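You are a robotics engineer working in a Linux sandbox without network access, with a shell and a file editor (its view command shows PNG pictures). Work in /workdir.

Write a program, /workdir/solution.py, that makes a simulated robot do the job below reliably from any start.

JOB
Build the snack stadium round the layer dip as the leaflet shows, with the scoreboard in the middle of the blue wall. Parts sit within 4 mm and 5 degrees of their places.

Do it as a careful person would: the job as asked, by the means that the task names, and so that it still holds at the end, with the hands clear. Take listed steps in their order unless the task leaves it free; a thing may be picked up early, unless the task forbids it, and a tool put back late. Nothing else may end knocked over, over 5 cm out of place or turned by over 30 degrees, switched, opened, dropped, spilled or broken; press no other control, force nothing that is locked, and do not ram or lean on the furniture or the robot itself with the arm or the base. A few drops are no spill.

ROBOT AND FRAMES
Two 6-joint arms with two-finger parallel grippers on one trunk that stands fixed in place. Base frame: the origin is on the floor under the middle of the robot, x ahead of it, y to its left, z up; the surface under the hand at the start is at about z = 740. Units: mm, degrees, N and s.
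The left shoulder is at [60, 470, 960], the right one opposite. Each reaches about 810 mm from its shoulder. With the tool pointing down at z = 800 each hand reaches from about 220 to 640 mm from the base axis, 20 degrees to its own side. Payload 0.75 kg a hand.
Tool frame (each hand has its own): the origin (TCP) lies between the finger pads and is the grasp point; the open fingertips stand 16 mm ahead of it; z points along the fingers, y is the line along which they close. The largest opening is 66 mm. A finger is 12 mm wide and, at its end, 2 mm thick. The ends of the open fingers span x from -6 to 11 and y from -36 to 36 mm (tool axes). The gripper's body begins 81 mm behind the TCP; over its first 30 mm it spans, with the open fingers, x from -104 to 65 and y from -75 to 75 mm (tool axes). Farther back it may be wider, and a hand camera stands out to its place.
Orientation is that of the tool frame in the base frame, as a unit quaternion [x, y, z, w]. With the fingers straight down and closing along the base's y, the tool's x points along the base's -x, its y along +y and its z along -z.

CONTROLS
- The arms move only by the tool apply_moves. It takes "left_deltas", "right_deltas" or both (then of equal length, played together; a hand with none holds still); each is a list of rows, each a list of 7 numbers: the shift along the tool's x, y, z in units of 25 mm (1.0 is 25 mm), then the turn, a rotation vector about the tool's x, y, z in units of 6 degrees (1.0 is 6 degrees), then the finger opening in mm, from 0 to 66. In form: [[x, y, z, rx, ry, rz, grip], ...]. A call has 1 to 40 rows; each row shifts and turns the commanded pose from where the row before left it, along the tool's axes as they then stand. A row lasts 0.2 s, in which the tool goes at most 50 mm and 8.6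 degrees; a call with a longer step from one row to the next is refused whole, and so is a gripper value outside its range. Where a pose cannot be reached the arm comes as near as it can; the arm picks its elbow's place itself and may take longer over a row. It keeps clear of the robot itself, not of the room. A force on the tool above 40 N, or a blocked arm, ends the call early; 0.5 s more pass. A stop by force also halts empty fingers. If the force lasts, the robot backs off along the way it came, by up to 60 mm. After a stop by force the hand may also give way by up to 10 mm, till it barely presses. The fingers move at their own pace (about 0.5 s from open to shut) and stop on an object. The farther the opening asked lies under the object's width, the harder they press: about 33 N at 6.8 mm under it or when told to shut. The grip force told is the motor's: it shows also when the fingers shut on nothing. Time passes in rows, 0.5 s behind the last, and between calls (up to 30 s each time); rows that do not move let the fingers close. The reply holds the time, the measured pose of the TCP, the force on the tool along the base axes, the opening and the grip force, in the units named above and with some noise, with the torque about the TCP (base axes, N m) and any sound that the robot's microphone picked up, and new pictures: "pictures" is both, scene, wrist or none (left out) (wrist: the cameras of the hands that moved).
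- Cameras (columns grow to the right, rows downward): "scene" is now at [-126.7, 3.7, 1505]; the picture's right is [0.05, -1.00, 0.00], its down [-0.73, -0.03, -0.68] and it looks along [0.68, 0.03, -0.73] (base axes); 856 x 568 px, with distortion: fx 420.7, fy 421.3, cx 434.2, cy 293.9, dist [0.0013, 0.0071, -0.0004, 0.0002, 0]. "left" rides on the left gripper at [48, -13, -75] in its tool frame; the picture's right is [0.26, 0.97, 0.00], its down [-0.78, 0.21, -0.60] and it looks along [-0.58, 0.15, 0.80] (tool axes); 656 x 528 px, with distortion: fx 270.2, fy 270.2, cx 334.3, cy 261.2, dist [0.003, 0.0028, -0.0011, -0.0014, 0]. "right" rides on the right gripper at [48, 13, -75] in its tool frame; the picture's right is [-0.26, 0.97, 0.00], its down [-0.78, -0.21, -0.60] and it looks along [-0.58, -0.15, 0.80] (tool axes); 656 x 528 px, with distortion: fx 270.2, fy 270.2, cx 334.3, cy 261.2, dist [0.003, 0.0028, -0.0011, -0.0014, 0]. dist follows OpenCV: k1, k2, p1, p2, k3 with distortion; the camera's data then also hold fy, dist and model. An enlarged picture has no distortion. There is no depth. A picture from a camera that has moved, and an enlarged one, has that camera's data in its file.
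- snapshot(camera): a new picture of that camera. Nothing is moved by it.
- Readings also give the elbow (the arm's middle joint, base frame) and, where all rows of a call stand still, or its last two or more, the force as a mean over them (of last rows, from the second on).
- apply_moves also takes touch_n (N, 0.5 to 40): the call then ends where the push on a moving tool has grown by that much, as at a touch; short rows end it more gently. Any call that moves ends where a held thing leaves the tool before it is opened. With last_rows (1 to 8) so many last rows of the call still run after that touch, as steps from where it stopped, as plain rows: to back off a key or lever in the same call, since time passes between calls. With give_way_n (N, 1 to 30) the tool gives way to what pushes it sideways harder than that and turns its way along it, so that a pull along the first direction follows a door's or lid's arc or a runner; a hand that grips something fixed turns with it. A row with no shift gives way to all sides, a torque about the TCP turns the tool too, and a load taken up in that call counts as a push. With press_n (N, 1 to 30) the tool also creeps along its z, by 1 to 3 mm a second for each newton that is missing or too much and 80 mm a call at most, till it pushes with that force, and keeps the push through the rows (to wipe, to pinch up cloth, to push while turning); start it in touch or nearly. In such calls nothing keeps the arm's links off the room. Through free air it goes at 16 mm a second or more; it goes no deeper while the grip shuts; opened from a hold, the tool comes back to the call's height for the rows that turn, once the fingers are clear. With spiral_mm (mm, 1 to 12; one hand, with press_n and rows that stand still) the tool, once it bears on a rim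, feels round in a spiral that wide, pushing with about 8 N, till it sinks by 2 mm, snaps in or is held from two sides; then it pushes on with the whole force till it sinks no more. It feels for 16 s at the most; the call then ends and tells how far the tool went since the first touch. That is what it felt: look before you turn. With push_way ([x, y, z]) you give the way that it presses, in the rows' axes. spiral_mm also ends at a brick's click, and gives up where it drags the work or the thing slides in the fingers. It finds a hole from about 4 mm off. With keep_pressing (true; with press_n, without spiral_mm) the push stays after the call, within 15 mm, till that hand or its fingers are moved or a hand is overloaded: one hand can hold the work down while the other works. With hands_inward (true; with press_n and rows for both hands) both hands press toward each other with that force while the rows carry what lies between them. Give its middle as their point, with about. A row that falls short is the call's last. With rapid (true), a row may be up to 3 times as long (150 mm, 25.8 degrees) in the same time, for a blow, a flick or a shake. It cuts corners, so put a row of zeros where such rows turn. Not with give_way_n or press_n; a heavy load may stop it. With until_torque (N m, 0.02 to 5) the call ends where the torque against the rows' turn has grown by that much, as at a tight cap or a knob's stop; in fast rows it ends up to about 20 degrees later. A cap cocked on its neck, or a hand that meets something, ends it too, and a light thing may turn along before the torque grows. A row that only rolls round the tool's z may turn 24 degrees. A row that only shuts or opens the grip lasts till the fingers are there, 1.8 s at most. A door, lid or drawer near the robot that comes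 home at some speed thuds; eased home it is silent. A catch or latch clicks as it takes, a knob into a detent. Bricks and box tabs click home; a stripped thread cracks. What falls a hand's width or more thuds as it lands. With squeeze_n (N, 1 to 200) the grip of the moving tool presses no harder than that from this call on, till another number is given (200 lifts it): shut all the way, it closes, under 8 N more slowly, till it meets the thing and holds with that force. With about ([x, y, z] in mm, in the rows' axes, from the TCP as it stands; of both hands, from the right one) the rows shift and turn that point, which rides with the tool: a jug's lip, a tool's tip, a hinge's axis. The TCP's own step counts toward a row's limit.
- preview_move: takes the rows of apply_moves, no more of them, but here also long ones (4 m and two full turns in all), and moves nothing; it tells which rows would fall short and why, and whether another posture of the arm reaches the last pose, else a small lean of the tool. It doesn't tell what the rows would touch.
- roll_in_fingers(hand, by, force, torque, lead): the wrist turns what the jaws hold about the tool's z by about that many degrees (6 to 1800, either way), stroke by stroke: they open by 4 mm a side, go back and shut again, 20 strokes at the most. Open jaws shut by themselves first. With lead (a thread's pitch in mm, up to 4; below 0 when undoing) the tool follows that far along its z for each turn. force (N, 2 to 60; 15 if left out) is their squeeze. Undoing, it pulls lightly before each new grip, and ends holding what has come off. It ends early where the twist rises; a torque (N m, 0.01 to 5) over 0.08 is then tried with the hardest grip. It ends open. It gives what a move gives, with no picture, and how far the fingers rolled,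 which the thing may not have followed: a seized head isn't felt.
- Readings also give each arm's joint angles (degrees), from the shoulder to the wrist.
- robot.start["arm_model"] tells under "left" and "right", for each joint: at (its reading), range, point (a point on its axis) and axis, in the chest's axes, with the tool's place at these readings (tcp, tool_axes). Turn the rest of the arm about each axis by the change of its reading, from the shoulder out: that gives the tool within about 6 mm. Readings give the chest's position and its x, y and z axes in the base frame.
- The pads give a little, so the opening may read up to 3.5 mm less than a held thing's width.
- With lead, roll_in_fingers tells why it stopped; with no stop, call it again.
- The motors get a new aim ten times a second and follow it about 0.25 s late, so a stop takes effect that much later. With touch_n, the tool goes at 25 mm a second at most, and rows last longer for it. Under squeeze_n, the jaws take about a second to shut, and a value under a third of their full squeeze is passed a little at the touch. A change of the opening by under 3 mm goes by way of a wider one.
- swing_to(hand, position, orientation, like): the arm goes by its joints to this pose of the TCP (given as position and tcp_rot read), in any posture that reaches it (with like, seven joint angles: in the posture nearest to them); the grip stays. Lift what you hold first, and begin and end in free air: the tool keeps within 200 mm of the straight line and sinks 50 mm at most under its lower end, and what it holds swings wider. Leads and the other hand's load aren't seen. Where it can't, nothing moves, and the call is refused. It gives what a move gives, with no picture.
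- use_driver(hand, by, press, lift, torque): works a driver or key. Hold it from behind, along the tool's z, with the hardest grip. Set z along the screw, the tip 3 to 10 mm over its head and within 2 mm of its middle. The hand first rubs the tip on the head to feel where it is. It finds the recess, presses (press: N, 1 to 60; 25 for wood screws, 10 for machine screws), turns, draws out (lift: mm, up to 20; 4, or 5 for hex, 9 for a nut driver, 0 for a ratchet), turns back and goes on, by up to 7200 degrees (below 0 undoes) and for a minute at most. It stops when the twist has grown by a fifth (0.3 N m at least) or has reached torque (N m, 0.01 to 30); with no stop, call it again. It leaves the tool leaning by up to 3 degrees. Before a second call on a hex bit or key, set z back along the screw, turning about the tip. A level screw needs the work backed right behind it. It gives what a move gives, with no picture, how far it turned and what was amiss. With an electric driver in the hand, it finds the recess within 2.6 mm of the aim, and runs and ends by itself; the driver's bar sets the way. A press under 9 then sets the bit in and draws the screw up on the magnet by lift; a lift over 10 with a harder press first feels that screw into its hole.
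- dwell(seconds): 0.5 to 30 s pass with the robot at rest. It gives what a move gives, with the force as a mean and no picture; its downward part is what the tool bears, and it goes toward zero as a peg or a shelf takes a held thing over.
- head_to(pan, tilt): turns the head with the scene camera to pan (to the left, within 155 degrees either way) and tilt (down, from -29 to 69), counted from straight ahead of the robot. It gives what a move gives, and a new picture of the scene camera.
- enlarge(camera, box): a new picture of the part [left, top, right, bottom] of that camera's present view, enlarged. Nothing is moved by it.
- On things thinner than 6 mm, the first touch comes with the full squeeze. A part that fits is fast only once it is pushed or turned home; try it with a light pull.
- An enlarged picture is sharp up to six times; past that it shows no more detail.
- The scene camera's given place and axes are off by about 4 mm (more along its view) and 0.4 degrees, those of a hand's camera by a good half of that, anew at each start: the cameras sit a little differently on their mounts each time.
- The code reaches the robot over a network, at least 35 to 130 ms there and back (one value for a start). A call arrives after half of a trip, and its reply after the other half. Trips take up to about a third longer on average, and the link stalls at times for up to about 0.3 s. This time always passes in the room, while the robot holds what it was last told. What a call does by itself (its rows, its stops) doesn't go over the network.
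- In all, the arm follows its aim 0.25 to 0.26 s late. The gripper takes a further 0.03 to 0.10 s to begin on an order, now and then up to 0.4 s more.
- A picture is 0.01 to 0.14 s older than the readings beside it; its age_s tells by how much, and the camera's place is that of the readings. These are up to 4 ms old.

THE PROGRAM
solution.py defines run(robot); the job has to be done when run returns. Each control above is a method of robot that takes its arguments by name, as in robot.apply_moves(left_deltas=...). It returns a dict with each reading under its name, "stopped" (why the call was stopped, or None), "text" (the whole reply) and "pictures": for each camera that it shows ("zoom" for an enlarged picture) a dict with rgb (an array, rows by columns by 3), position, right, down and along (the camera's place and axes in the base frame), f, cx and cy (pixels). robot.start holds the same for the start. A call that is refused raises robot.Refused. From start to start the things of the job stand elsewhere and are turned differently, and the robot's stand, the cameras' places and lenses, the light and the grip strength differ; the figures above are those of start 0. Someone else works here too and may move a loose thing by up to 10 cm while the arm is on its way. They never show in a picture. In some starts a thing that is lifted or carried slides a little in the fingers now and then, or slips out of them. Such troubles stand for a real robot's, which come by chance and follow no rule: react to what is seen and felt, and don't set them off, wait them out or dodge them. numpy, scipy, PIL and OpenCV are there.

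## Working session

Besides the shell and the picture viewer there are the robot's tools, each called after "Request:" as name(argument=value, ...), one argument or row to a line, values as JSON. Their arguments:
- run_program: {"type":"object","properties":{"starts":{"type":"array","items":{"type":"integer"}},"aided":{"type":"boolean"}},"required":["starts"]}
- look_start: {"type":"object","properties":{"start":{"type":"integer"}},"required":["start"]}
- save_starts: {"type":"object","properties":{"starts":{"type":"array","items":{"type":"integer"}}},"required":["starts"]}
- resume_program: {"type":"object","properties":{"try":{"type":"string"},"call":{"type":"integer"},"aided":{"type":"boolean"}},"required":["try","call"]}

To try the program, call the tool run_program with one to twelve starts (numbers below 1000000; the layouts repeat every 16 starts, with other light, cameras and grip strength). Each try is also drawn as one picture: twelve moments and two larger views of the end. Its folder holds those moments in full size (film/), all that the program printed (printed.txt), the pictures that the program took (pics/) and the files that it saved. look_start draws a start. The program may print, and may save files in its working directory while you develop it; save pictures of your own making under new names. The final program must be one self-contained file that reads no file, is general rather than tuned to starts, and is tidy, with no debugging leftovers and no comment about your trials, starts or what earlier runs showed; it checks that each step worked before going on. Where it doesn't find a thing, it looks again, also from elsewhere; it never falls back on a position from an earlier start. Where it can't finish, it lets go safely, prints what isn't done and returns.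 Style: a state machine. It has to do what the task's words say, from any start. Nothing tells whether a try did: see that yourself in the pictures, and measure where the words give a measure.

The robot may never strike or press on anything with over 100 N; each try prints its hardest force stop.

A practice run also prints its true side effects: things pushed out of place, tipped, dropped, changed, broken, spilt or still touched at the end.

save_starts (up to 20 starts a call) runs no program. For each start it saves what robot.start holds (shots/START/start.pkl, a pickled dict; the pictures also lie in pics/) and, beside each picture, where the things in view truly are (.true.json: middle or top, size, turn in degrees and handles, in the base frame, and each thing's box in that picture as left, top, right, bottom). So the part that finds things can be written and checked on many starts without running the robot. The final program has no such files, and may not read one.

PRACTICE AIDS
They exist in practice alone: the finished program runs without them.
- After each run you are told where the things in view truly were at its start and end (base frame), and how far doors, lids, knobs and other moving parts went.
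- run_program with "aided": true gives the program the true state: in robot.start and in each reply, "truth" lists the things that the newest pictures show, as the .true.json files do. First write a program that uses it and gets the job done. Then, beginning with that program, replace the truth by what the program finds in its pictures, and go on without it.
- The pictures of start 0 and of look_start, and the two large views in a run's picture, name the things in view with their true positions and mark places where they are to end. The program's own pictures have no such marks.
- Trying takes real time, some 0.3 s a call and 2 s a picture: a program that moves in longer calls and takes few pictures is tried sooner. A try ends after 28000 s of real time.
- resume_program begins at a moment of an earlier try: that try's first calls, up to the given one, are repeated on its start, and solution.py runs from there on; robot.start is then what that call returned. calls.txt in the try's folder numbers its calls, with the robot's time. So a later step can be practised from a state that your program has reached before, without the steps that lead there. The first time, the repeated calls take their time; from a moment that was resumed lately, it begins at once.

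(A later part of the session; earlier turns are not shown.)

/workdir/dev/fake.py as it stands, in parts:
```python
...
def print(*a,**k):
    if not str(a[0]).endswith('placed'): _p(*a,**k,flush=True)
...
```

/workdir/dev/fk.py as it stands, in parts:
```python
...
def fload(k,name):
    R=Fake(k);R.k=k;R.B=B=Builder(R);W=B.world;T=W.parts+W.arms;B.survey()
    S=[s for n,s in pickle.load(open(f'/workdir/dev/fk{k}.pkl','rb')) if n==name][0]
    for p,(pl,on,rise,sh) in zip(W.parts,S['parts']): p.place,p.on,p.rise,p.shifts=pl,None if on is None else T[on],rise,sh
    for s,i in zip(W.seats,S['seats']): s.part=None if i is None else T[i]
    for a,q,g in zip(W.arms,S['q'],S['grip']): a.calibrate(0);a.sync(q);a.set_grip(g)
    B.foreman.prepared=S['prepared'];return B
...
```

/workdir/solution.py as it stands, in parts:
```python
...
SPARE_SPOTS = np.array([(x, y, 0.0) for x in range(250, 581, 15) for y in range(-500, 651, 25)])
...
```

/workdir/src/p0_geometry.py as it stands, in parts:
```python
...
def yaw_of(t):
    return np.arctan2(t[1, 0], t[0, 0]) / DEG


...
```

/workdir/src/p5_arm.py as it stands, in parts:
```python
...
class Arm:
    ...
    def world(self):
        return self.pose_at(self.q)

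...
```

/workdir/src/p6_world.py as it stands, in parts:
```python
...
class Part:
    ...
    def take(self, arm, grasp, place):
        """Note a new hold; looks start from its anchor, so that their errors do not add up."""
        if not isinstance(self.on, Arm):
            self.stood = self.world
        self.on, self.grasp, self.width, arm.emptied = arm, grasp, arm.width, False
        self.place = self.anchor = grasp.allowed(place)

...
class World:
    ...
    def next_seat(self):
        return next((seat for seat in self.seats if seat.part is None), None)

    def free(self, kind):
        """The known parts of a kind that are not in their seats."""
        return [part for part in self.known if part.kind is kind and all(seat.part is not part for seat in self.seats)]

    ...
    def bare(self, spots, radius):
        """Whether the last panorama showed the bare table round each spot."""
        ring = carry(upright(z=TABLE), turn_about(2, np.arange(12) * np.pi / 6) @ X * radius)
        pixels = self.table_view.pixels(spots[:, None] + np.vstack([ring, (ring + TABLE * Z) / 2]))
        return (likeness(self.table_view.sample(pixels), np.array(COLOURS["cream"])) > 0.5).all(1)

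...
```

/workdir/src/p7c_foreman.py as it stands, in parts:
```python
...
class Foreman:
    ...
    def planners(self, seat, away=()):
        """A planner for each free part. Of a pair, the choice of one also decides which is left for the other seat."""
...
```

```bash
cd /workdir; cat src/p8_builder.py
```

```text
# ---------------------------------------------------------------------------
# The state machine
# ---------------------------------------------------------------------------

BASE_DOUBT = spread((1.5, 1.5, 0), (0, 0, 0.4))
SEATED_DOUBT = spread((0.8, 0.8, 0.3), (0.4, 0.4, 2))
LEFT_DOUBT = spread((1.2, 1.2, 2), (1.5, 1.5, 2))
HOVER = 8.5
DIPS = (6.0, 9.0)
MOST_LAG = 6.0
MOST_SHAKES = 18
MOST_MISSES = 7
MOST_ROUTES = 8
MOST_SETBACKS = 12
MOST_REWORK = 3
SURVEY_PANS = (0, 12, -12)
SEARCH_OFFSETS = 1.2 * np.array([(0, 0), (0, 0), (0, 0), (1, 0), (-1, 0), (0, 1), (0, -1),
                                 (0, 0), (0, 0), (1, 1), (-1, -1), (1, -1), (-1, 1), (0, 0)])

# Where a hand looks for lost parts from: its place, to its own side, and its heading.
SWEEP_VIEWS = [((430, 540, 1030), 0), ((470, 290, 1030), 0), ((450, 60, 1030), -25), ((330, 200, 1030), -60)]

# Views of the base for calibrating an arm: heading, tilt, distance and the aim's offset to the arm's side.
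CALIBRATION_VIEWS = [(0, 0, 200, 120), (-60, 15, 190, 90), (60, 20, 190, 90), (0, 35, 220, 0), (-115, -10, 170, 120), (90, 0, 170, 140)]


class State(Enum):
    SURVEY = auto()
    CALIBRATE = auto()
    CHOOSE = auto()
    APPROACH = auto()
    GRASP = auto()
    DRAG = auto()
    LIFT = auto()
    ROUTE = auto()
    MEET = auto()
    TAKE_OVER = auto()
    CARRY = auto()
    ALIGN = auto()
    PECK = auto()
    PUSH = auto()
    BACK_OFF = auto()
    RELEASE = auto()
    SET_DOWN = auto()
    RECOVER = auto()
    REGAIN = auto()
    SEARCH = auto()
    SWEEP = auto()
    INSPECT = auto()
    GIVE_UP = auto()
    DONE = auto()


TAKING = (State.APPROACH, State.GRASP, State.DRAG, State.LIFT, State.MEET, State.TAKE_OVER)
PUTTING = (State.CARRY, State.ALIGN, State.PECK, State.PUSH, State.BACK_OFF, State.RELEASE, State.SET_DOWN)


class Builder:
    """Each state is a method of its name that returns the next state."""

    def __init__(self, robot):
        self.robot = robot
        self.world = World(robot)
        self.foreman = Foreman(self.world)
        self.errand = None
        self.setbacks = self.rework = 0

    def run(self, state=State.SURVEY):
        while state is not State.DONE:
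            try:
                state = getattr(self, state.name.lower())()
            except (Setback, self.robot.Refused, ValueError, ArithmeticError) as setback:
                print(f"{state.name}: {setback}")
                state = self.after_setback(state)

    def after_setback(self, state):
        if state in TAKING:
            self.part.bad_takes.append(self.move)
        if state in PUTTING:
            self.part.bad_puts.append(self.move)
        self.setbacks += 1
        if self.setbacks < MOST_SETBACKS:
            return State.RECOVER
        return State.DONE if state is State.GIVE_UP else State.GIVE_UP

    # What the states share

    @property
    def part(self):
        return self.errand.part

    @property
    def move(self):
        return self.errand.move

    @property
    def arm(self):
        return self.errand.move.arm

    def travel(self, arm, tool):
        arm.assume(arm.errors)
        Pilot(self.world, arm).go(tool)

    def park(self, arm):
        if max(gap_between(arm.world, arm.parked)) > 30:
            self.travel(arm, arm.parked)
        if not arm.synced:
            arm.sync(arm.q)

    def observe(self, arms, doubts, focus):
        """Correct some parts, the first of which must show, from these hands' cameras and the head's."""
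        pictures = [self.world.hand_picture(arm) for arm in arms] + [self.world.scene_picture(focus)]
        self.world.confirm(pictures, {**doubts, **{arm: HAND_DOUBT for arm in arms}})
        return pictures[-1]

    def observe_target(self, focus):
        """Look at the part that a hand is about to take, and aim the move at it."""
        part = self.part
        if part.on in self.world.arms:
            picture = self.observe(self.world.arms, {part: part.hold_doubt()}, focus)
        else:
            picture = self.observe([self.arm], {part: STANDING_DOUBT}, focus)
        self.move.place = part.world
        return picture

    def observe_hold(self):
        self.observe([self.part.on], {self.part: self.part.hold_doubt()}, self.part.corners)

    def observe_seat(self, close=False):
        """Look at the part together with what it goes into; closely, if its foot is small."""
        world, part, seat = self.world, self.part, self.errand.seat
        doubts = {part: part.hold_doubt() if part.on is self.arm else LEFT_DOUBT}
        if seat.depth:
            doubts.update({world.base: BASE_DOUBT, **{host.part: SEATED_DOUBT for host in seat.hosts}})
        pictures = [world.hand_picture(self.arm),
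                    world.scene_picture(np.vstack([part.corners, carry(self.goal, part.shape.corners)]))]
        if close and seat.depth and np.abs(part.sole).max() < 20:
            mouth = corners_of(box(20, 20, (seat.rim - 10, seat.rim + 30)))
            pictures.append(world.close_up(pictures[0], carry(self.goal, mouth)))
        world.confirm(pictures, {**doubts, self.arm: HAND_DOUBT})
        for host in seat.hosts:
            host.restrain()

    @property
    def goal(self):
        return self.errand.seat.goal(self.world.base) @ self.errand.turn

    @property
    def aim(self):
        """The goal, moved a little when the part keeps missing its socket."""
        return self.goal @ upright(*self.errand.offset)

    @property
    def aiming(self):
        return Aiming(self.part, self.errand.seat, self.aim)

    @property
    def heights(self):
        """How high the corners of the part's foot are over their places."""
        return carry(inverse(self.goal) @ self.part.world, self.part.sole)[:, 2]

    @property
    def slope(self):
        """How much higher the part's foot is at the end that its x points to."""
        return self.heights @ (-0.5, -0.5, 0.5, 0.5)

    @property
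    def lean(self):
        return lean_of(inverse(self.goal) @ self.part.world)

    @property
    def drift(self):
        """How far the part has shifted or turned in the fingers since its way was planned."""
        return max(gap_between(inverse(self.errand.hold), inverse(self.part.place)))

    @property
    def laden(self):
        return self.errand is not None and self.part.on in self.world.arms

    def tool_at(self, height):
        return shifted(self.aim, Z * height) @ inverse(self.part.place)

    def let_go(self, move):
        """Stop pressing, open the fingers and back out."""
        arm = move.arm
        arm.load = 0.0
        arm.relax()
        arm.set_grip(move.opening)
        near, far = (shifted(arm.world, move.way * distance) for distance in WAY_OUT[-2:])
        arm.line(arm.eased(near, 10), arm.eased(far, 30))

    # Getting ready

    def survey(self):
        world = self.world
        for arm in world.arms:
            arm.sync(arm.angles_for(arm.parked))
        world.aim_head(SURVEY_PANS[self.setbacks % len(SURVEY_PANS)])
        finder = Finder(world.panorama())
        world.find_base(finder)
        if world.base.place is None:
            raise Setback("the base is not to be seen")
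        world.level_head(finder.picture)
        world.find_lost(finder)
        return State.CALIBRATE

    def calibrate(self):
        """Find out where one arm's hand and camera truly are, from looks at the base."""
        world, base = self.world, self.world.base
        arm = next(arm for arm in world.arms if not arm.calibrated)
        bearing = np.arctan2(*(carry(base.world, -60 * arm.side * X) - arm.linkage.shoulder)[1::-1]) / DEG
        views, before = [], base.place
        for heading, tilt, distance, offset in CALIBRATION_VIEWS:
            turn = tool_turn(bearing + heading * arm.side, tilt)
            place = carry(base.world, (-offset * arm.side, -20, BASE_TOP)) - turn @ unit(Z - 0.2 * X) * distance
            place[2] = max(place[2], world.headroom + 20) + 10 * (self.setbacks % 3)
            self.travel(arm, arm.eased(pose(place, turn)))
            views += world.locate_camera(arm)
        self.park(arm)
        self.observe([], {base: BASE_DOUBT}, base.corners)
        if max(gap_between(before, base.place)) > 2:
            raise Setback("the base has been moved")
        if len(views) < 4:
            raise Setback(f"the {arm.hand} camera does not show the base well")
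        arm.calibrate(views)
        return self.resume(bool(world.lost))

    def resume(self, sweep=False):
        if self.laden:
            return State.ROUTE
        if not all(arm.calibrated for arm in self.world.arms):
            return State.CALIBRATE
        return State.SWEEP if sweep else State.CHOOSE

    def choose(self):
        seat, self.errand = self.world.next_seat, None
        if seat is None:
            return State.INSPECT
        self.errand = self.foreman.next_errand(seat)
        if self.errand is None:
            raise Setback(f"no {seat.kind.name} can be brought to its place")
        return State.APPROACH

    # Taking a part

    def approach(self):
        """Bring the open hand to where it sees the part, and check that nothing has been moved."""
        world, arm, part, planned = self.world, self.arm, self.part, self.move.place
        if part.on not in world.arms:
            self.park(world.other(arm))
        hover = self.move.backed(WAY_OUT[-1])
        self.travel(arm, arm.eased(shifted(hover, Z * max(0.0, TABLE + 115 - hover[2, 3]))))
        arm.set_grip(self.move.opening)
        if part.on in world.arms:
            self.observe_target(part.corners)
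            return State.GRASP
        arm.refresh()
        picture = self.observe_target(carry(pose(self.move.tool[:3, 3]), corners_of(box(90, 130, (-30, 30)))))
        near = [other for other in world.known if other is not part and other.kind.loose and other.on is None]
        for other in world.recheck(picture, near):
            raise Setback(f"the {other.name} has been moved")
        if max(gap_between(planned, part.world)) > 10:
            return State.CHOOSE
        return State.GRASP

    def grasp(self):
        world, arm, part, move = self.world, self.arm, self.part, self.move
        distances = np.arange(15.0, WAY_OUT[-1] + 1, 5)
        clear = Solids(solids_of([part])).gap(finger_boxes(0), move.backed(distances[:, None])) > 4
        distance = distances[np.argmax(clear) if clear.any() else -1]
        arm.line(*(arm.eased(move.backed(step), 30) for step in (max(distance, WAY_OUT[-2]), distance)))
        self.observe_target(part.corners)
        things = Solids(world.things() + world.other(arm).solids())
        if things.gap(hand_boxes(move.opening, arm.side), move.backed(WAY_OUT[:, None])).min() < -0.5:
            raise Setback(f"there is no room to grasp the {part.name}")
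        arm.settle(arm.eased(move.backed(distance), 30), 1.5, 2)
        arm.line(move.tool, speed=0.15)
        arm.settle(move.tool, 1.5, 2)
        arm.settle(move.tool, 3.0, 2)
        if gap_between(arm.world, move.tool)[0] > 5:
            raise Setback(f"the fingers do not get round the {part.name}")
        arm.set_grip(0.0)
        square = move.grasp.squared or move.grasp
        if not square.width - 6 < arm.width < move.grasp.width + 4:
            raise Setback(f"the fingers have not closed on the {part.name}")
        self.errand.held = square if arm.width < square.width + 1 else move.grasp
        if self.errand.end is not None:
            return State.DRAG
        return State.TAKE_OVER if part.on in world.arms else State.LIFT

    def drag(self):
        world, arm, part, end = self.world, self.arm, self.part, self.errand.end
        riders, hold = world.riders(part), inverse(arm.world) @ part.world
        for rider in riders:
            rider.move_to(part)
        part.shifts += 1
        try:
            arm.line(end @ inverse(hold), speed=0.1, learn=False)
        finally:
            part.place = standing(arm.world @ hold)
            for rider in riders:
                rider.move_to(None)
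        self.let_go(self.move)
        self.foreman.reserved = []
        self.park(arm)
        picture = world.scene_picture(np.vstack([other.corners for other in (part, *riders)]))
        world.confirm([picture], {part: spread((4, 4, 0), (0, 0, 2))})
        world.recheck(picture, riders)
        return State.CHOOSE

    def lift(self):
        arm, part = self.arm, self.part
        held = self.errand.held
        part.take(arm, held, inverse(arm.world) @ part.world if held is self.move.grasp else inverse(held.tool))
        arm.load = part.kind.mass
        arm.line(arm.eased(shifted(arm.world, Z * part.rise), 10), speed=0.15)
        self.observe_hold()
        return State.ROUTE

    def route(self):
        """Decide, from how the part now sits in the hand, whether to put it down or to pass it on."""
        world, errand, part = self.world, self.errand, self.part
        arm, errand.hold = part.on, part.place
        errand.routes += 1
        if errand.routes % MOST_ROUTES == 0:
            raise Setback(f"the {part.name} keeps shifting in the fingers")
        off = max(gap_between(part.grasp.tool, inverse(part.place)))
        actual = replace(part.grasp, tool=inverse(part.place), guiding=part.grasp.guiding + (off / 8) ** 2)
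        grasps = [actual] * bool(off > 4) + [part.grasp] * bool(off < 10)
        if off > 12:
            errand.passes = 2
        move, planner = Move(), errand.planner
        for passes, held in itertools.product(range(max(errand.passes, 0), errand.passes + 1 if part.kind.pinches else 3), grasps):
            if planner and not move.arm:
                move = planner.onward(arm, held, planner.rate_puts(arm, [held])[0], passes)
        for held in grasps:
            if not move.arm and not part.kind.foot:
                move, errand.planner = self.foreman.spare_move(part, arm, held), None
                errand.seat = move.arm and Seat("spare place", part.kind, inverse(world.base.world) @ move.place, 0, (0, 0))
        if not move.arm:
            raise Setback(f"there is no way on for the {part.name}")
        errand.move = move
        if move.arm is not arm:
            errand.passes -= 1
            return State.MEET
        errand.turn = inverse(errand.seat.goal(world.base)) @ move.place
        return State.CARRY

    def meet(self):
        self.park(self.arm)
        self.travel(self.part.on, self.move.place @ inverse(self.part.place))
        self.observe_hold()
        self.move.place = self.part.world
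        return State.APPROACH

    def take_over(self):
        arm, part, giver = self.arm, self.part, self.part.on
        opening = min(part.grasp.width + 2 * PLAYS[0], WIDEST)
        part.take(arm, self.errand.held, inverse(arm.world) @ part.world)
        self.let_go(Move(arm=giver, opening=opening, way=-giver.world[:3, 2]))
        arm.load = part.kind.mass
        self.park(giver)
        self.observe_hold()
        return State.ROUTE

    # Seating a part

    def carry(self):
        arm, height = self.arm, self.errand.seat.depth + LIFT
        self.park(self.world.other(arm))
        self.travel(arm, Pilot(self.world, arm).over(self.tool_at(height)))
        arm.refresh()
        self.observe_seat()
        if self.drift > 4:
            return State.ROUTE
        Pilot(self.world, arm).sink(self.tool_at(height))
        self.observe_seat(close=True)
        return State.ALIGN if self.errand.seat.depth else State.SET_DOWN

    def align(self):
        """Hover just over the socket, till a look shows the part lined up with it."""
        for _ in range(3):
            if self.drift > 8:
                return State.ROUTE
            self.hover()
            self.observe_seat(close=True)
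            if self.aiming.miss < 0.8:
                return State.PECK
        self.hover()
        return State.PECK

    def hover(self):
        arm, seat = self.arm, self.errand.seat
        for count in range(MOST_SHAKES):
            aiming, low = self.aiming, self.heights.min()
            if aiming.far and count % 6 < 2:
                over = arm.nodded(arm.reach(self.tool_at(seat.rim)), self.goal[:3, 3], seat.funnel + HOVER)
                arm.swing([over], 0.1)
            elif abs(low - seat.depth - HOVER - 1) > 4.5:
                arm.nod(self.goal[:3, 3], seat.depth + HOVER - low)
            elif aiming.miss > 0.55 + 0.025 * count:
                arm.shake(aiming.correction())
            else:
                return

    def peck(self):
        """Dip the foot into the socket, and see whether it has gone in or stands on the rim."""
        arm, rim = self.arm, self.errand.seat.rim
        self.errand.slope = self.slope
        for dip in DIPS:
            arm.nod(self.goal[:3, 3], rim - dip - self.heights.max(), learn=False)
            self.observe_seat(close=True)
            if self.heights.max() < rim - 2 and self.lean < 4:
                return State.PUSH
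            if self.heights.max() > rim - 1:
                break
        return State.BACK_OFF

    def push(self):
        """Let the part down step by step, as long as it follows and stays upright."""
        arm, rim, start = self.arm, self.errand.seat.rim, self.heights.mean()
        for height in [*np.linspace(start, -2, int(max(start, 0) / 22) + 2)[1:], -6]:
            arm.line(self.tool_at(height), speed=0.15, learn=False)
            self.observe_seat(close=True)
            if height < 0 and self.heights.max() < (2.0 if height > -4 else min(rim - 6, 8)):
                return State.RELEASE
            if self.lean > 4 or self.heights.mean() > max(height, 0) + MOST_LAG + 6 * (height < 0):
                break
        return State.BACK_OFF

    def back_off(self):
        """Lift the part off again. An end that has caught on the rim tells which way to aim; else try each way in turn."""
        arm, errand, seat = self.arm, self.errand, self.errand.seat
        errand.misses += 1
        tipped = self.slope - errand.slope
        if abs(tipped) > 3:
            errand.lesson = np.clip(errand.lesson - 0.8 * np.sign(tipped), -2, 2)
        errand.offset = (errand.lesson, 0) + SEARCH_OFFSETS[errand.misses % len(SEARCH_OFFSETS)] * seat.play * (abs(tipped) <= 3)
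        if self.heights.min() < seat.rim - 8:
            arm.line(shifted(arm.world, Z * (seat.rim - self.heights.min())), speed=0.15, learn=False)
        arm.nod(self.goal[:3, 3], np.clip(seat.depth + HOVER - self.heights.min(), 0, 30), learn=False)
        if errand.misses % MOST_MISSES == 0:
            raise Setback(f"the {self.part.name} does not go into its place")
        self.observe_seat(close=True)
        return State.ALIGN

    def release(self):
        world, part, seat = self.world, self.part, self.errand.seat
        part.on, part.place = world.base, inverse(world.base.world) @ self.goal
        part.rise = seat.depth + LIFT
        self.let_go(self.move)
        self.observe_seat()
        if not world.sits(part, seat, 1 + 0.04 * self.setbacks):
            raise Setback(f"the {part.name} does not sit in its place")
        seat.part, self.setbacks = part, 0
        print(f"{seat.name}: placed")
        return State.CHOOSE

    def set_down(self):
        """Stand the part on a spare place of the table."""
        arm, part = self.arm, self.part
        arm.settle(self.tool_at(LIFT / 2), 1.5, 1)
        for beyond in (2, 5):
            if self.heights.min() > 0.7:
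                arm.line(self.tool_at(-beyond), speed=0.1, learn=False)
        part.on, part.place = None, standing(part.world)
        part.shifts += 1
        part.rise = FREE_RISE
        self.let_go(self.move)
        self.observe([arm], {part: STANDING_DOUBT}, part.corners)
        return State.CHOOSE

    # When things go wrong, and at the end

    def recover(self):
        self.clear_hands()
        if self.laden:
            return State.REGAIN
        self.errand = None
        return State.SURVEY if self.world.base.place is None else State.SEARCH

    def clear_hands(self):
        """Note a part that has slipped out, park the empty hands, and raise a laden one."""
        world, move = self.world, self.move if self.errand else Move()
        if self.laden and self.part.slipped:
            self.part.on.load = 0.0
            world.forget(self.part)
        empty = [arm for arm in world.arms if not world.cargo(arm) and max(gap_between(arm.world, arm.parked)) > 30]
        for arm in empty:
            self.let_go(move if arm is move.arm else Move(arm=arm, opening=arm.grip, way=-arm.world[:3, 2]))
        for arm in empty:
            self.park(arm)
        if self.laden:
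            Pilot(world, self.part.on).rise()

    def regain(self):
        """Take the held part to the side, see anew how it sits in the hand, and plan afresh."""
        world, errand, part, arm = self.world, self.errand, self.part, self.part.on
        world.find_hold(part)
        pilot = Pilot(world, arm)
        aside = pose((390, 450 * arm.side, 1060), tool_turn((20 * (self.setbacks % 3) - 30) * arm.side, 20))
        self.travel(arm, pilot.over(arm.eased(pilot.levelled(aside))))
        if not arm.synced:
            arm.sync(arm.q)
        if not world.find_hold(part):
            raise Setback(f"the {part.name} does not show in the {arm.hand} hand")
        if errand.planner:
            errand.planner, errand.passes = Planner(world, errand.seat, world.obstacles([part]), part), 2
        return State.SEARCH

    def search(self):
        """Check where everything is, and look for what is lost."""
        world = self.world
        for arm in world.arms:
            if not world.cargo(arm):
                self.park(arm)
        before = world.base.place
        world.take_stock(Finder(world.panorama()))
        if max(gap_between(before, world.base.place)) > 5:
            world.base.shifts, self.foreman = 0, Foreman(world)
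        return self.resume(bool(world.lost))

    def sweep(self):
        """Look for lost parts from elsewhere, with the hands' cameras."""
        world = self.world
        for arm in world.arms:
            for (x, y, z), heading in SWEEP_VIEWS:
                if world.lost:
                    self.travel(arm, arm.eased(pose((x, y * arm.side, z), tool_turn(heading * arm.side, 40))))
                    world.find_lost(Finder(world.hand_picture(arm)))
            self.park(arm)
        return State.CHOOSE

    def inspect(self):
        """Look the stadium over, and seat again what has left its place and carries nothing."""
        world = self.world
        for arm in world.arms:
            self.park(arm)
        seated = [seat.part for seat in world.seats]
        picture = world.scene_picture(np.vstack([part.corners for part in (world.base, *seated)]))
        world.confirm([picture], {world.base: BASE_DOUBT})
        gone = world.recheck(picture, seated)
        doubtful = [seat for seat in world.seats if seat.part in gone or not world.sits(seat.part, seat, 1.35)]
        hosts = [host for seat in world.seats for host in seat.hosts]
        for seat in doubtful:
            print(f"The {seat.name} seems to be out of place.")
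            if seat not in hosts and self.rework < MOST_REWORK:
                seat.part = None
        if world.next_seat:
            self.rework += 1
            return State.SEARCH
        if not doubtful:
            print("The stadium is built.")
        return State.DONE

    def give_up(self):
        print("Not done:", ", ".join(seat.name for seat in self.world.seats if seat.part is None))
        self.clear_hands()
        if self.laden:
            self.lay_down()
        return State.DONE

    def lay_down(self):
        """Leave the held part on a bare spot of the table, whichever way up it is."""
        world, part, arm = self.world, self.part, self.part.on
        pilot = Pilot(world, arm)
        shifts = SPARE_SPOTS - part.corners.mean(0) * (1, 1, 0) + Z * (TABLE + 2 - pilot.lowest(arm.world))
        tools = shifted(arm.world, shifts)
        room = np.min([pilot.things.gap(boxes, tools @ place) for boxes, place in pilot.bodies], axis=0)
        tool = tools[np.argmin(arm.strain(tools) + closeness(room / 2) + 20 * ~world.bare(SPARE_SPOTS, 30))]
        self.travel(arm, shifted(tool, Z * LIFT))
        arm.line(tool, speed=0.1)
        part.move_to(None)
        self.let_go(Move(arm=arm, opening=min(part.grasp.width + 2 * PLAYS[0], WIDEST), way=Z))
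        self.park(arm)


def run(robot):
    Builder(robot).run()
```

```bash
cd /workdir; cat src/p6_world.py
```

```text
# ---------------------------------------------------------------------------
# What is believed about the things on the table, and how looks correct it
# ---------------------------------------------------------------------------

HAND_DOUBT = spread(1.0, 0.2)
STANDING_DOUBT = spread((3, 3, 0.4), (0.3, 0.3, 3))
PANORAMA_FOCAL = 1150.0
GONE, SURE, FOUND, CLEAR = 0.35, 0.5, 0.58, 0.8
ENOUGH = 25
FREE_RISE = 35.0
BRINK_COVER = np.array([(-2.5, -2.5, 0), (2.5, 2.5, 0)])


class Part:
    """A thing with its pose on the table, on another part or in a hand; no pose while it is lost."""

    def __init__(self, kind):
        self.kind, self.shape, self.name = kind, kind.shape, kind.name
        self.place = self.on = None
        self.grasp = self.anchor = self.stood = None
        self.width = 0.0
        self.rise = FREE_RISE
        self.bad_takes, self.bad_puts = [], []
        self.shifts = 0

    def holding(self, arm, grasp):
        """The cost of taking this part by a grasp, which grows when ones like it have failed."""
        return grasp.holding + 3 * sum(move.resembles(arm, grasp) for move in self.bad_takes)

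    def guiding(self, arm, grasp):
        return grasp.guiding + 6 * sum(move.resembles(arm, grasp) for move in self.bad_puts)

    @property
    def world(self):
        return self.place if self.on is None else self.on.world @ self.place

    def move_to(self, on):
        world, self.on = self.world, on
        self.place = world if on is None else inverse(on.world) @ world

    def take(self, arm, grasp, place):
        """Note a new hold; looks start from its anchor, so that their errors do not add up."""
        if not isinstance(self.on, Arm):
            self.stood = self.world
        self.on, self.grasp, self.width, arm.emptied = arm, grasp, arm.width, False
        self.place = self.anchor = grasp.allowed(place)

    @property
    def slipped(self):
        return self.on.emptied or self.on.width < 0.4 * self.width - 1

    def hold_doubt(self):
        """How the part may have shifted between the pads, and turned about them."""
        doubt = spread((1.2, 0.4, 1.2), (1.0, 2.2, 1.0))
        if self.grasp.spin:
            doubt = np.column_stack([doubt, np.r_[0, 0, 0, self.place[:3, 2] * self.grasp.spin * DEG]])
        doubt[:3] += np.cross(doubt[3:].T, self.place[:3, 3]).T
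        return doubt

    @property
    def corners(self):
        return carry(self.world, self.shape.corners)

    @property
    def sole(self):
        """The lowest corners, in the part's own frame."""
        return corners_of(self.shape.solid[0])[::2] * (1, 1, 0)


def standing(place):
    return upright(*place[:2, 3], TABLE, yaw_of(place))


def solids_of(parts):
    return [(part.shape.solid, part.world) for part in parts]


@dataclass
class Seen:
    """The share of a part's edges in view that the pictures bear out, and their number."""
    share: float
    count: int


def stitched(tiles):
    """One picture from enlarged tiles of the same view."""
    spans = np.array([[(np.array(corner) - (tile["cx"], tile["cy"])) * PANORAMA_FOCAL / tile["f"]
                       for corner in ((0, 0), np.shape(tile["rgb"])[1::-1])] for tile in tiles])
    low = spans[:, 0].min(0)
    size = tuple(int(v) for v in spans[:, 1].max(0) - low)
    rgb = np.zeros((size[1], size[0], 3), np.uint8)
    for tile, (corner, _) in zip(tiles, spans):
        scale = PANORAMA_FOCAL / tile["f"]
        warp = np.column_stack([np.eye(2) * scale, corner - low + (scale - 1) / 2])
        cv2.warpAffine(np.asarray(tile["rgb"]), warp, size, rgb, cv2.INTER_CUBIC, cv2.BORDER_TRANSPARENT)
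    return dict(tiles[0], rgb=rgb, f=PANORAMA_FOCAL, fy=PANORAMA_FOCAL, cx=-low[0], cy=-low[1])


class World:
    def __init__(self, robot):
        self.robot = robot
        self.arms = [Arm(robot, "left"), Arm(robot, "right")]
        self.kinds = make_kinds()
        self.seats = make_seats(self.kinds)
        self.parts = [Part(kind) for kind in self.kinds.values() for _ in range(kind.count)]
        self.base, _, self.holder = self.parts[:3]
        self.overview = self.table_view = None
        self.sights = []

    @property
    def known(self):
        return [part for part in self.parts if part.place is not None]

    @property
    def lost(self):
        return [part for part in self.parts if part.place is None]

    @property
    def next_seat(self):
        return next((seat for seat in self.seats if seat.part is None), None)

    def free(self, kind):
        """The known parts of a kind that are not in their seats."""
        return [part for part in self.known if part.kind is kind and all(seat.part is not part for seat in self.seats)]

    def other(self, arm):
        return self.arms[arm is self.arms[0]]

    def cargo(self, arm):
        return next((part for part in self.parts if part.on is arm), None)

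    def riders(self, carrier):
        """The parts that stand in or on another."""
        low, high = carrier.shape.bounds
        return [part for part in self.known if part is not carrier and part.on not in self.arms
                and inside(np.array([[low, high + 80 * Z]]), carry(inverse(carrier.world), part.world[None, :3, 3]))[0]]

    def things(self, without=()):
        return solids_of(part for part in self.known if part not in without)

    def room(self):
        """The table, the wall behind it, the robot's stand, and what lies beyond the table's free stretch."""
        x, y = (TABLE_AREA.mean(0) if self.base.place is None else self.base.place[:2, 3])
        blocks = [box(2000, 2000, (0, TABLE)), box(300, 2000, (0, 2000), (x + 690, 0)), box(300, 2000, (0, 848), (-117, 0))]
        for arm in self.arms:
            blocks += [box(110, 110, (0, 1010), arm.linkage.shoulder[:2]),
                       box(2000, 300, (0, TABLE + 260), (0, y + 1050 * arm.side))]
        return [(np.array(blocks), np.eye(4))]

    def obstacles(self, without=()):
        return self.room() + self.things(without)

    @property
    def headroom(self):
        """The height above which a hand passes over all parts."""
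        tops = [part.corners[:, 2].max() for part in self.known if part.kind.loose and part.on not in self.arms]
        return max([TABLE + 110, *tops]) + 22

    # Pictures

    def aim_head(self, pan):
        self.overview = Picture(self.robot.head_to(pan=pan, tilt=50)["pictures"]["scene"])

    def enlarged(self, low, high, camera="scene"):
        return self.robot.enlarge(camera=camera, box=np.rint([*low, *high]).astype(int).tolist())["pictures"]["zoom"]

    def from_head(self, data):
        picture = Picture(data, self.overview.white)
        picture.camera = Frame(self.overview.camera.world)
        picture.hide([piece for arm in self.arms for piece in arm.pieces()], picture.focal[0] / 500)
        return picture

    def scene_picture(self, points):
        """The head camera's picture, enlarged round some points."""
        return self.from_head(self.enlarged(*self.overview.box_round(points, 6)))

    def panorama(self):
        """The whole table, sharply, from the head camera."""
        room = np.column_stack([TABLE_AREA, (TABLE, TABLE)])
        pixels = self.overview.pixels(np.vstack([corners_of(room), (room[1, 0], 0, TABLE + 280)]))
        low, high = np.maximum(pixels.min(0), 0), np.minimum(pixels.max(0), self.overview.size)
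        size = np.ceil(self.overview.size * self.overview.focal[0] / PANORAMA_FOCAL)
        counts = np.ceil((high - low) / (size - 6)).astype(int)
        corners = itertools.product(*(np.linspace(a, b, n) for a, b, n in zip(low, high - size, counts)))
        self.table_view = self.from_head(stitched([self.enlarged(corner, corner + size) for corner in corners]))
        return self.table_view

    def bare(self, spots, radius):
        """Whether the last panorama showed the bare table round each spot."""
        ring = carry(upright(z=TABLE), turn_about(2, np.arange(12) * np.pi / 6) @ X * radius)
        pixels = self.table_view.pixels(spots[:, None] + np.vstack([ring, (ring + TABLE * Z) / 2]))
        return (likeness(self.table_view.sample(pixels), np.array(COLOURS["cream"])) > 0.5).all(1)

    def from_hand(self, arm, data):
        picture = Picture(data, arm.white)
        arm.note_camera(picture.told)
        picture.camera, picture.arm = Frame(arm.world @ arm.eye), arm
        picture.covers = [(finger_boxes(arm.width), arm.world)]
        picture.hide(arm.finger_pieces(), picture.focal[0] / 90, np.max)
        picture.hide(self.other(arm).pieces(), picture.focal[0] / 50)
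        return picture

    def hand_picture(self, arm):
        return self.from_hand(arm, self.robot.snapshot(camera=arm.hand)["pictures"][arm.hand])

    def close_up(self, picture, points):
        """A hand's picture again, enlarged round some points."""
        return self.from_hand(picture.arm, self.enlarged(*picture.box_round(points, 2.5), picture.arm.hand))

    # Correcting and finding

    def look(self, pictures, doubts, anchors=(), rounds=3):
        """Correct the parts and hands that are in doubt; the anchors are trusted."""
        frames = {None: None}

        def frame_of(thing):
            if thing not in frames:
                place, on = (thing.world, None) if thing in self.arms else (thing.place, thing.on)
                frames[thing] = Frame(place, doubts.get(thing), frame_of(on))
            return frames[thing]

        for picture in pictures:
            if picture.arm is not None:
                picture.camera = Frame(picture.arm.eye, None, frame_of(picture.arm))
        shown = [part for part in dict.fromkeys([*doubts, *anchors]) if part not in self.arms]
        filled = [(seat.part.shape.solid + BRINK_COVER, seat.part.world) for seat in self.seats if seat.part]
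        self.sights = [Sight(picture, part.shape, frame_of(part), filled if part is self.base else ())
                       for part in shown for picture in pictures]
        fit(self.sights, [(part.shape, frame_of(part)) for part in self.known], rounds=rounds)
        for thing in doubts:
            if thing in self.arms:
                thing.stand = frame_of(thing).world @ inverse(thing.world) @ thing.stand
            else:
                thing.place = frame_of(thing).local
        result = {}
        for part in shown:
            own = [sight for sight in self.sights if sight.frame is frames[part]]
            count = sum(sight.count for sight in own)
            result[part] = Seen(sum(sight.agreement * sight.count for sight in own) / max(count, 1), count)
        return result

    def confirm(self, pictures, doubts):
        """Look, with growing doubt, till the pictures bear out the parts; the first of them has to be in view."""
        wanted, last, best, unclear = next(iter(doubts)), self.beliefs(doubts), None, []
        held = [part for part in self.parts if part in doubts and part.on in self.arms]
        for scale in (1, 2.5, 6):
            self.believe({part: part.anchor for part in held})
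            seen = self.look(pictures, {thing: doubt * (scale if thing in unclear else scale ** 0.3)
                                        for thing, doubt in doubts.items()})
            shares = {part: outcome.share * (outcome.count >= ENOUGH) for part, outcome in seen.items()
                      if outcome.count >= ENOUGH or part is wanted}
            if best is None or sum(shares.get(part, 0) - share for part, share in best[0].items()) > 0.03 + 0.015 * scale:
                best = shares, self.beliefs(doubts), self.sights
            self.believe(last)
            unclear = [part for part, share in best[0].items() if share < (CLEAR if part.kind.loose else FOUND)]
            if not unclear:
                break
        shares, outcome, self.sights = best
        worst = min(shares, key=shares.get)
        if shares[worst] < SURE:
            raise Setback(f"the {worst.name} does not show where it should be")
        self.believe(outcome)
        for part in held:
            if max(gap_between(inverse(part.anchor), inverse(part.grasp.allowed(part.place)))) > 2.5:
                part.anchor = part.grasp.allowed(part.place)

    def beliefs(self, things):
        return {thing: thing.stand if thing in self.arms else thing.place for thing in things}

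    def believe(self, beliefs):
        for thing, value in beliefs.items():
            setattr(thing, "stand" if thing in self.arms else "place", value)

    def recheck(self, picture, parts):
        """Correct the standing parts that a picture shows well, and return those that it shows to be gone."""
        gone = []
        for part in parts:
            place = part.place
            seen = self.look([picture], {part: STANDING_DOUBT})[part]
            if seen.share < FOUND or seen.count < 2 * ENOUGH:
                part.place = place
            if seen.share < GONE and seen.count >= 2 * ENOUGH:
                gone.append(part)
        return gone

    def merit(self, picture, part, doubt):
        """Fit a part from where it is supposed to be, and rate the outcome."""
        seen = self.look([picture], {part: doubt})[part]
        whole = Sight(picture, part.shape, Frame(part.world))
        whole.lay_out([])
        in_view = min(1.0, (2 * seen.count / max(whole.count, 40)) ** 0.5)
        return seen.share * in_view * (0.6 + 0.4 * badge_shown(picture, part.shape, part.world))

    def overlaps(self, part):
        others = self.things([part, *(other for other in self.known if other.on is part)])
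        return bool(others) and Solids(others).gap(part.shape.solid, part.world)[0] < -3

    def choose(self, picture, part, guesses, doubt):
        """Give a part the best of some guessed poses, or none if the picture bears none out."""
        rated = [(FOUND, None)]
        for part.place in guesses:
            if not self.overlaps(part):
                merit = self.merit(picture, part, doubt)
                rated += [] if self.overlaps(part) else [(merit, part.place)]
        _, part.place = max(rated, key=lambda entry: entry[0])

    def find_base(self, finder):
        guesses = finder.guesses(self.base.shape, np.eye(4), 180, 4)
        self.choose(finder.picture, self.base, guesses, spread((4, 4, 3), (0.4, 0.4, 3)))
        if self.base.place is not None:
            self.base.place = upright(*self.base.place[:2, 3], TABLE, wrapped(yaw_of(self.base.place) + 90, 180) - 90)

    def level_head(self, picture):
        """Correct the head camera's pose so that the base lies flat on the table."""
        picture.camera = Frame(picture.told, spread(4, 0.4))
        self.look([picture], {self.base: spread((10, 10, 0), (0, 0, 1))}, rounds=4)
        picture.camera = self.overview.camera = Frame(picture.camera.world)

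    def locate_camera(self, arm):
        """A view for calibrating an arm, if its camera shows the base well."""
        picture = self.hand_picture(arm)
        picture.camera = Frame(arm.world @ arm.eye, spread(7, 2.5))
        sight = Sight(picture, self.base.shape, Frame(self.base.world), most=400)
        fit([sight], [(part.shape, Frame(part.world)) for part in self.known if part is not self.base], rounds=4)
        return [(arm.q.copy(), picture.camera.local, picture.camera.covariance)] if sight.agreement > 0.75 else []

    def find_hold(self, part):
        """Whether the cameras show how a part sits in the hand, even if it has swung far about the pads."""
        arm, rated = part.on, [(0, part.anchor, None)]
        pictures = [self.hand_picture(arm), self.scene_picture(carry(arm.world, corners_of(box(120, 120, (-60, 120)))))]
        before = self.beliefs([arm, part])
        for pitch in (0, 20, -20, 40, -40, 60, -60, 80, -80):
            self.believe({**before, part: pose(turn=rotation(Y * pitch * DEG)) @ part.anchor})
            seen = self.look(pictures, {part: 3 * part.hold_doubt(), arm: HAND_DOUBT})[part]
            if seen.share > FOUND and seen.count >= ENOUGH:
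                rated.append((seen.share * seen.count ** 0.2, part.grasp.allowed(part.place), pitch))
                if seen.share > CLEAR:
                    break
        self.believe(before)
        _, part.anchor, pitch = max(rated, key=lambda entry: entry[0])
        part.place = part.anchor
        return pitch is not None

    def sits(self, part, seat, leeway=1.0):
        """Whether a part is as near to its place as the leaflet asks."""
        error = inverse(self.base.world @ seat.place) @ part.world
        turn = wrapped(yaw_of(error), part.kind.period)
        return max(np.linalg.norm(error[:3, 3] / (seat.slack, 3.5, 3.5)), abs(turn) / 3.6, lean_of(error) / 3.6) < leeway

    def forget(self, part):
        part.on = part.place = None
        for seat in self.seats:
            if seat.part is part:
                seat.part = None

    def find_lost(self, finder):
        """Search for the lost parts; a second pass also tries the places that their neighbours suggest."""
        wanted = self.lost
        guesses = {kind: finder.guesses(kind.shape, upright(z=kind.foot), kind.period, 4 + 2 * kind.count)
                   for kind in dict.fromkeys(part.kind for part in wanted)}
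        for part in wanted:
            self.choose(finder.picture, part, guesses[part.kind], STANDING_DOUBT)
        for part in wanted:
            if part.kind.beside or part.place is None:
                hints = [other.world @ offset for other in self.known for word, offset in part.kind.beside
                         if word in other.name and other is not part and other.on is None]
                hints += [part.stood] * (part.stood is not None)
                self.choose(finder.picture, part, hints + guesses[part.kind], STANDING_DOUBT)

    def take_stock(self, finder):
        """Check the base and all parts against a picture of the whole table, and search for those that have gone."""
        picture, base = finder.picture, self.base
        place = base.place
        if self.look([picture], {base: STANDING_DOUBT[:, [0, 1, 5]]})[base].share < FOUND:
            self.find_base(finder)
        if base.place is None:
            base.place = place
            raise Setback("the base is not to be seen")
        unseated = [part for kind in self.kinds.values() for part in self.free(kind)]
        for part in self.recheck(picture, [part for part in unseated if part is not base and part.on not in self.arms]):
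            self.forget(part)
        self.find_lost(finder)
        seat = self.next_seat
        for part in [part for part in self.lost if seat and part.kind is seat.kind][:1]:
            part.on, part.place = base, inverse(base.world) @ seat.goal(base)
            if self.merit(picture, part, spread(1.2, (1.5, 1.5, 6))) < FOUND:
                self.forget(part)
        for part in self.free(seat.kind) if seat else ():
            if part.on is base and self.sits(part, seat):
                seat.part = part
```

```bash
cd /workdir/dev; export OMP_NUM_THREADS=1; grep "^==" o1 o2 | tail -8; cat > t.py <<'E'
from fk import *
B=fload(2,'near right corner post');W=B.world;F=B.foreman
for p in W.known: print(p.name, np.round(p.world[:3,3]), round(yaw_of(p.world)), getattr(p.on,'name',None))
part=W.free(W.next_seat.kind)[0]
pl=F.planners(W.next_seat)[0]
for a in W.arms: print(a.hand, np.sort(pl.finish[a])[:5])
for n in (0,1,2):
    m=pl.take(n);print(n,m.cost)
b=W.bare(SPARE_SPOTS,18)
for x in range(250,581,15): print(x,''.join('#' if b[i] else '.' for i in np.flatnonzero(SPARE_SPOTS[:,0]==x)[::-1]))
E
python3 t.py
```

```text
o1:== 10 seats 18 sim 1101 calls 463 pics 489 cpu 210
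o2:== 14 seats 18 sim 914 calls 373 pics 411 cpu 109
o2:== 15 seats 3 sim 381 calls 165 pics 138 cpu 30
o2:== 5 seats 18 sim 910 calls 389 pics 428 cpu 69
o2:== 7 seats 18 sim 901 calls 376 pics 413 cpu 110
o2:== 0 seats 18 sim 980 calls 411 pics 442 cpu 92
o2:== 1 seats 18 sim 933 calls 391 pics 420 cpu 103
o2:== 2 seats 10 sim 645 calls 282 pics 274 cpu 116
base [444. -64. 740.] -88 None
leaflet [ 692. -315.  740.] -90 None
holder [442. 200. 740.] -1 None
dip dish [444. -64. 749.] 92 base
red tray [360. -67. 749.] 92 base
blue tray [528. -61. 749.] 92 base
black tray [ 448. -191.  749.] -178 base
white tray [439.  63. 749.] 2 base
corner post [340. 625. 740.] 30 None
corner post [ 569. -223.  749.] 2 base
corner post [558. 103. 749.] 92 base
corner post [318.  95. 749.] 2 base
goal post [441.  26. 749.] -88 base
goal post [ 447. -154.  749.] 92 base
pennant [506. 198. 744.] -92 None
pennant [557. 198. 744.] -93 None
white wall [480. 377. 746.] 169 None
white wall [474. 343. 745.] 169 None
blue wall [488. 413. 746.] 169 None
red wall [494. 448. 746.] 169 None
scoreboard [565. 600. 740.] -90 None
left [inf inf inf inf inf]
right [0.02 0.02 0.02 0.02 0.03]
0 inf
1 inf
2 inf
250 ...............................................
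265 ...............................................
280 ##################...##########################
295 ##################...###################...####
310 ##############..##...##################.......#
325 ########.#####..#........##############........
340 ######...####...#...#................##........
355 ######....###...#...#................##........
370 .####.....##....#...#................##........
385 ...##..........##...#................##........
400 ...##..........#....#................##........
415 ...##.........##....#................###.......
430 ...##.........##....#................###.......
445 ....#.........##....#................#.........
460 ....#.........###...#................#.........
475 ....#.........##....#................#.........
490 ....#.........##....#................#.........
505 ....#.........##....#................#.........
520 ...###.........#....#................#.........
535 ...###.........#....#..........................
550 ..####.........#....#.........................#
565 .#####........##....#..........................
580 ######........##....#..........................
```

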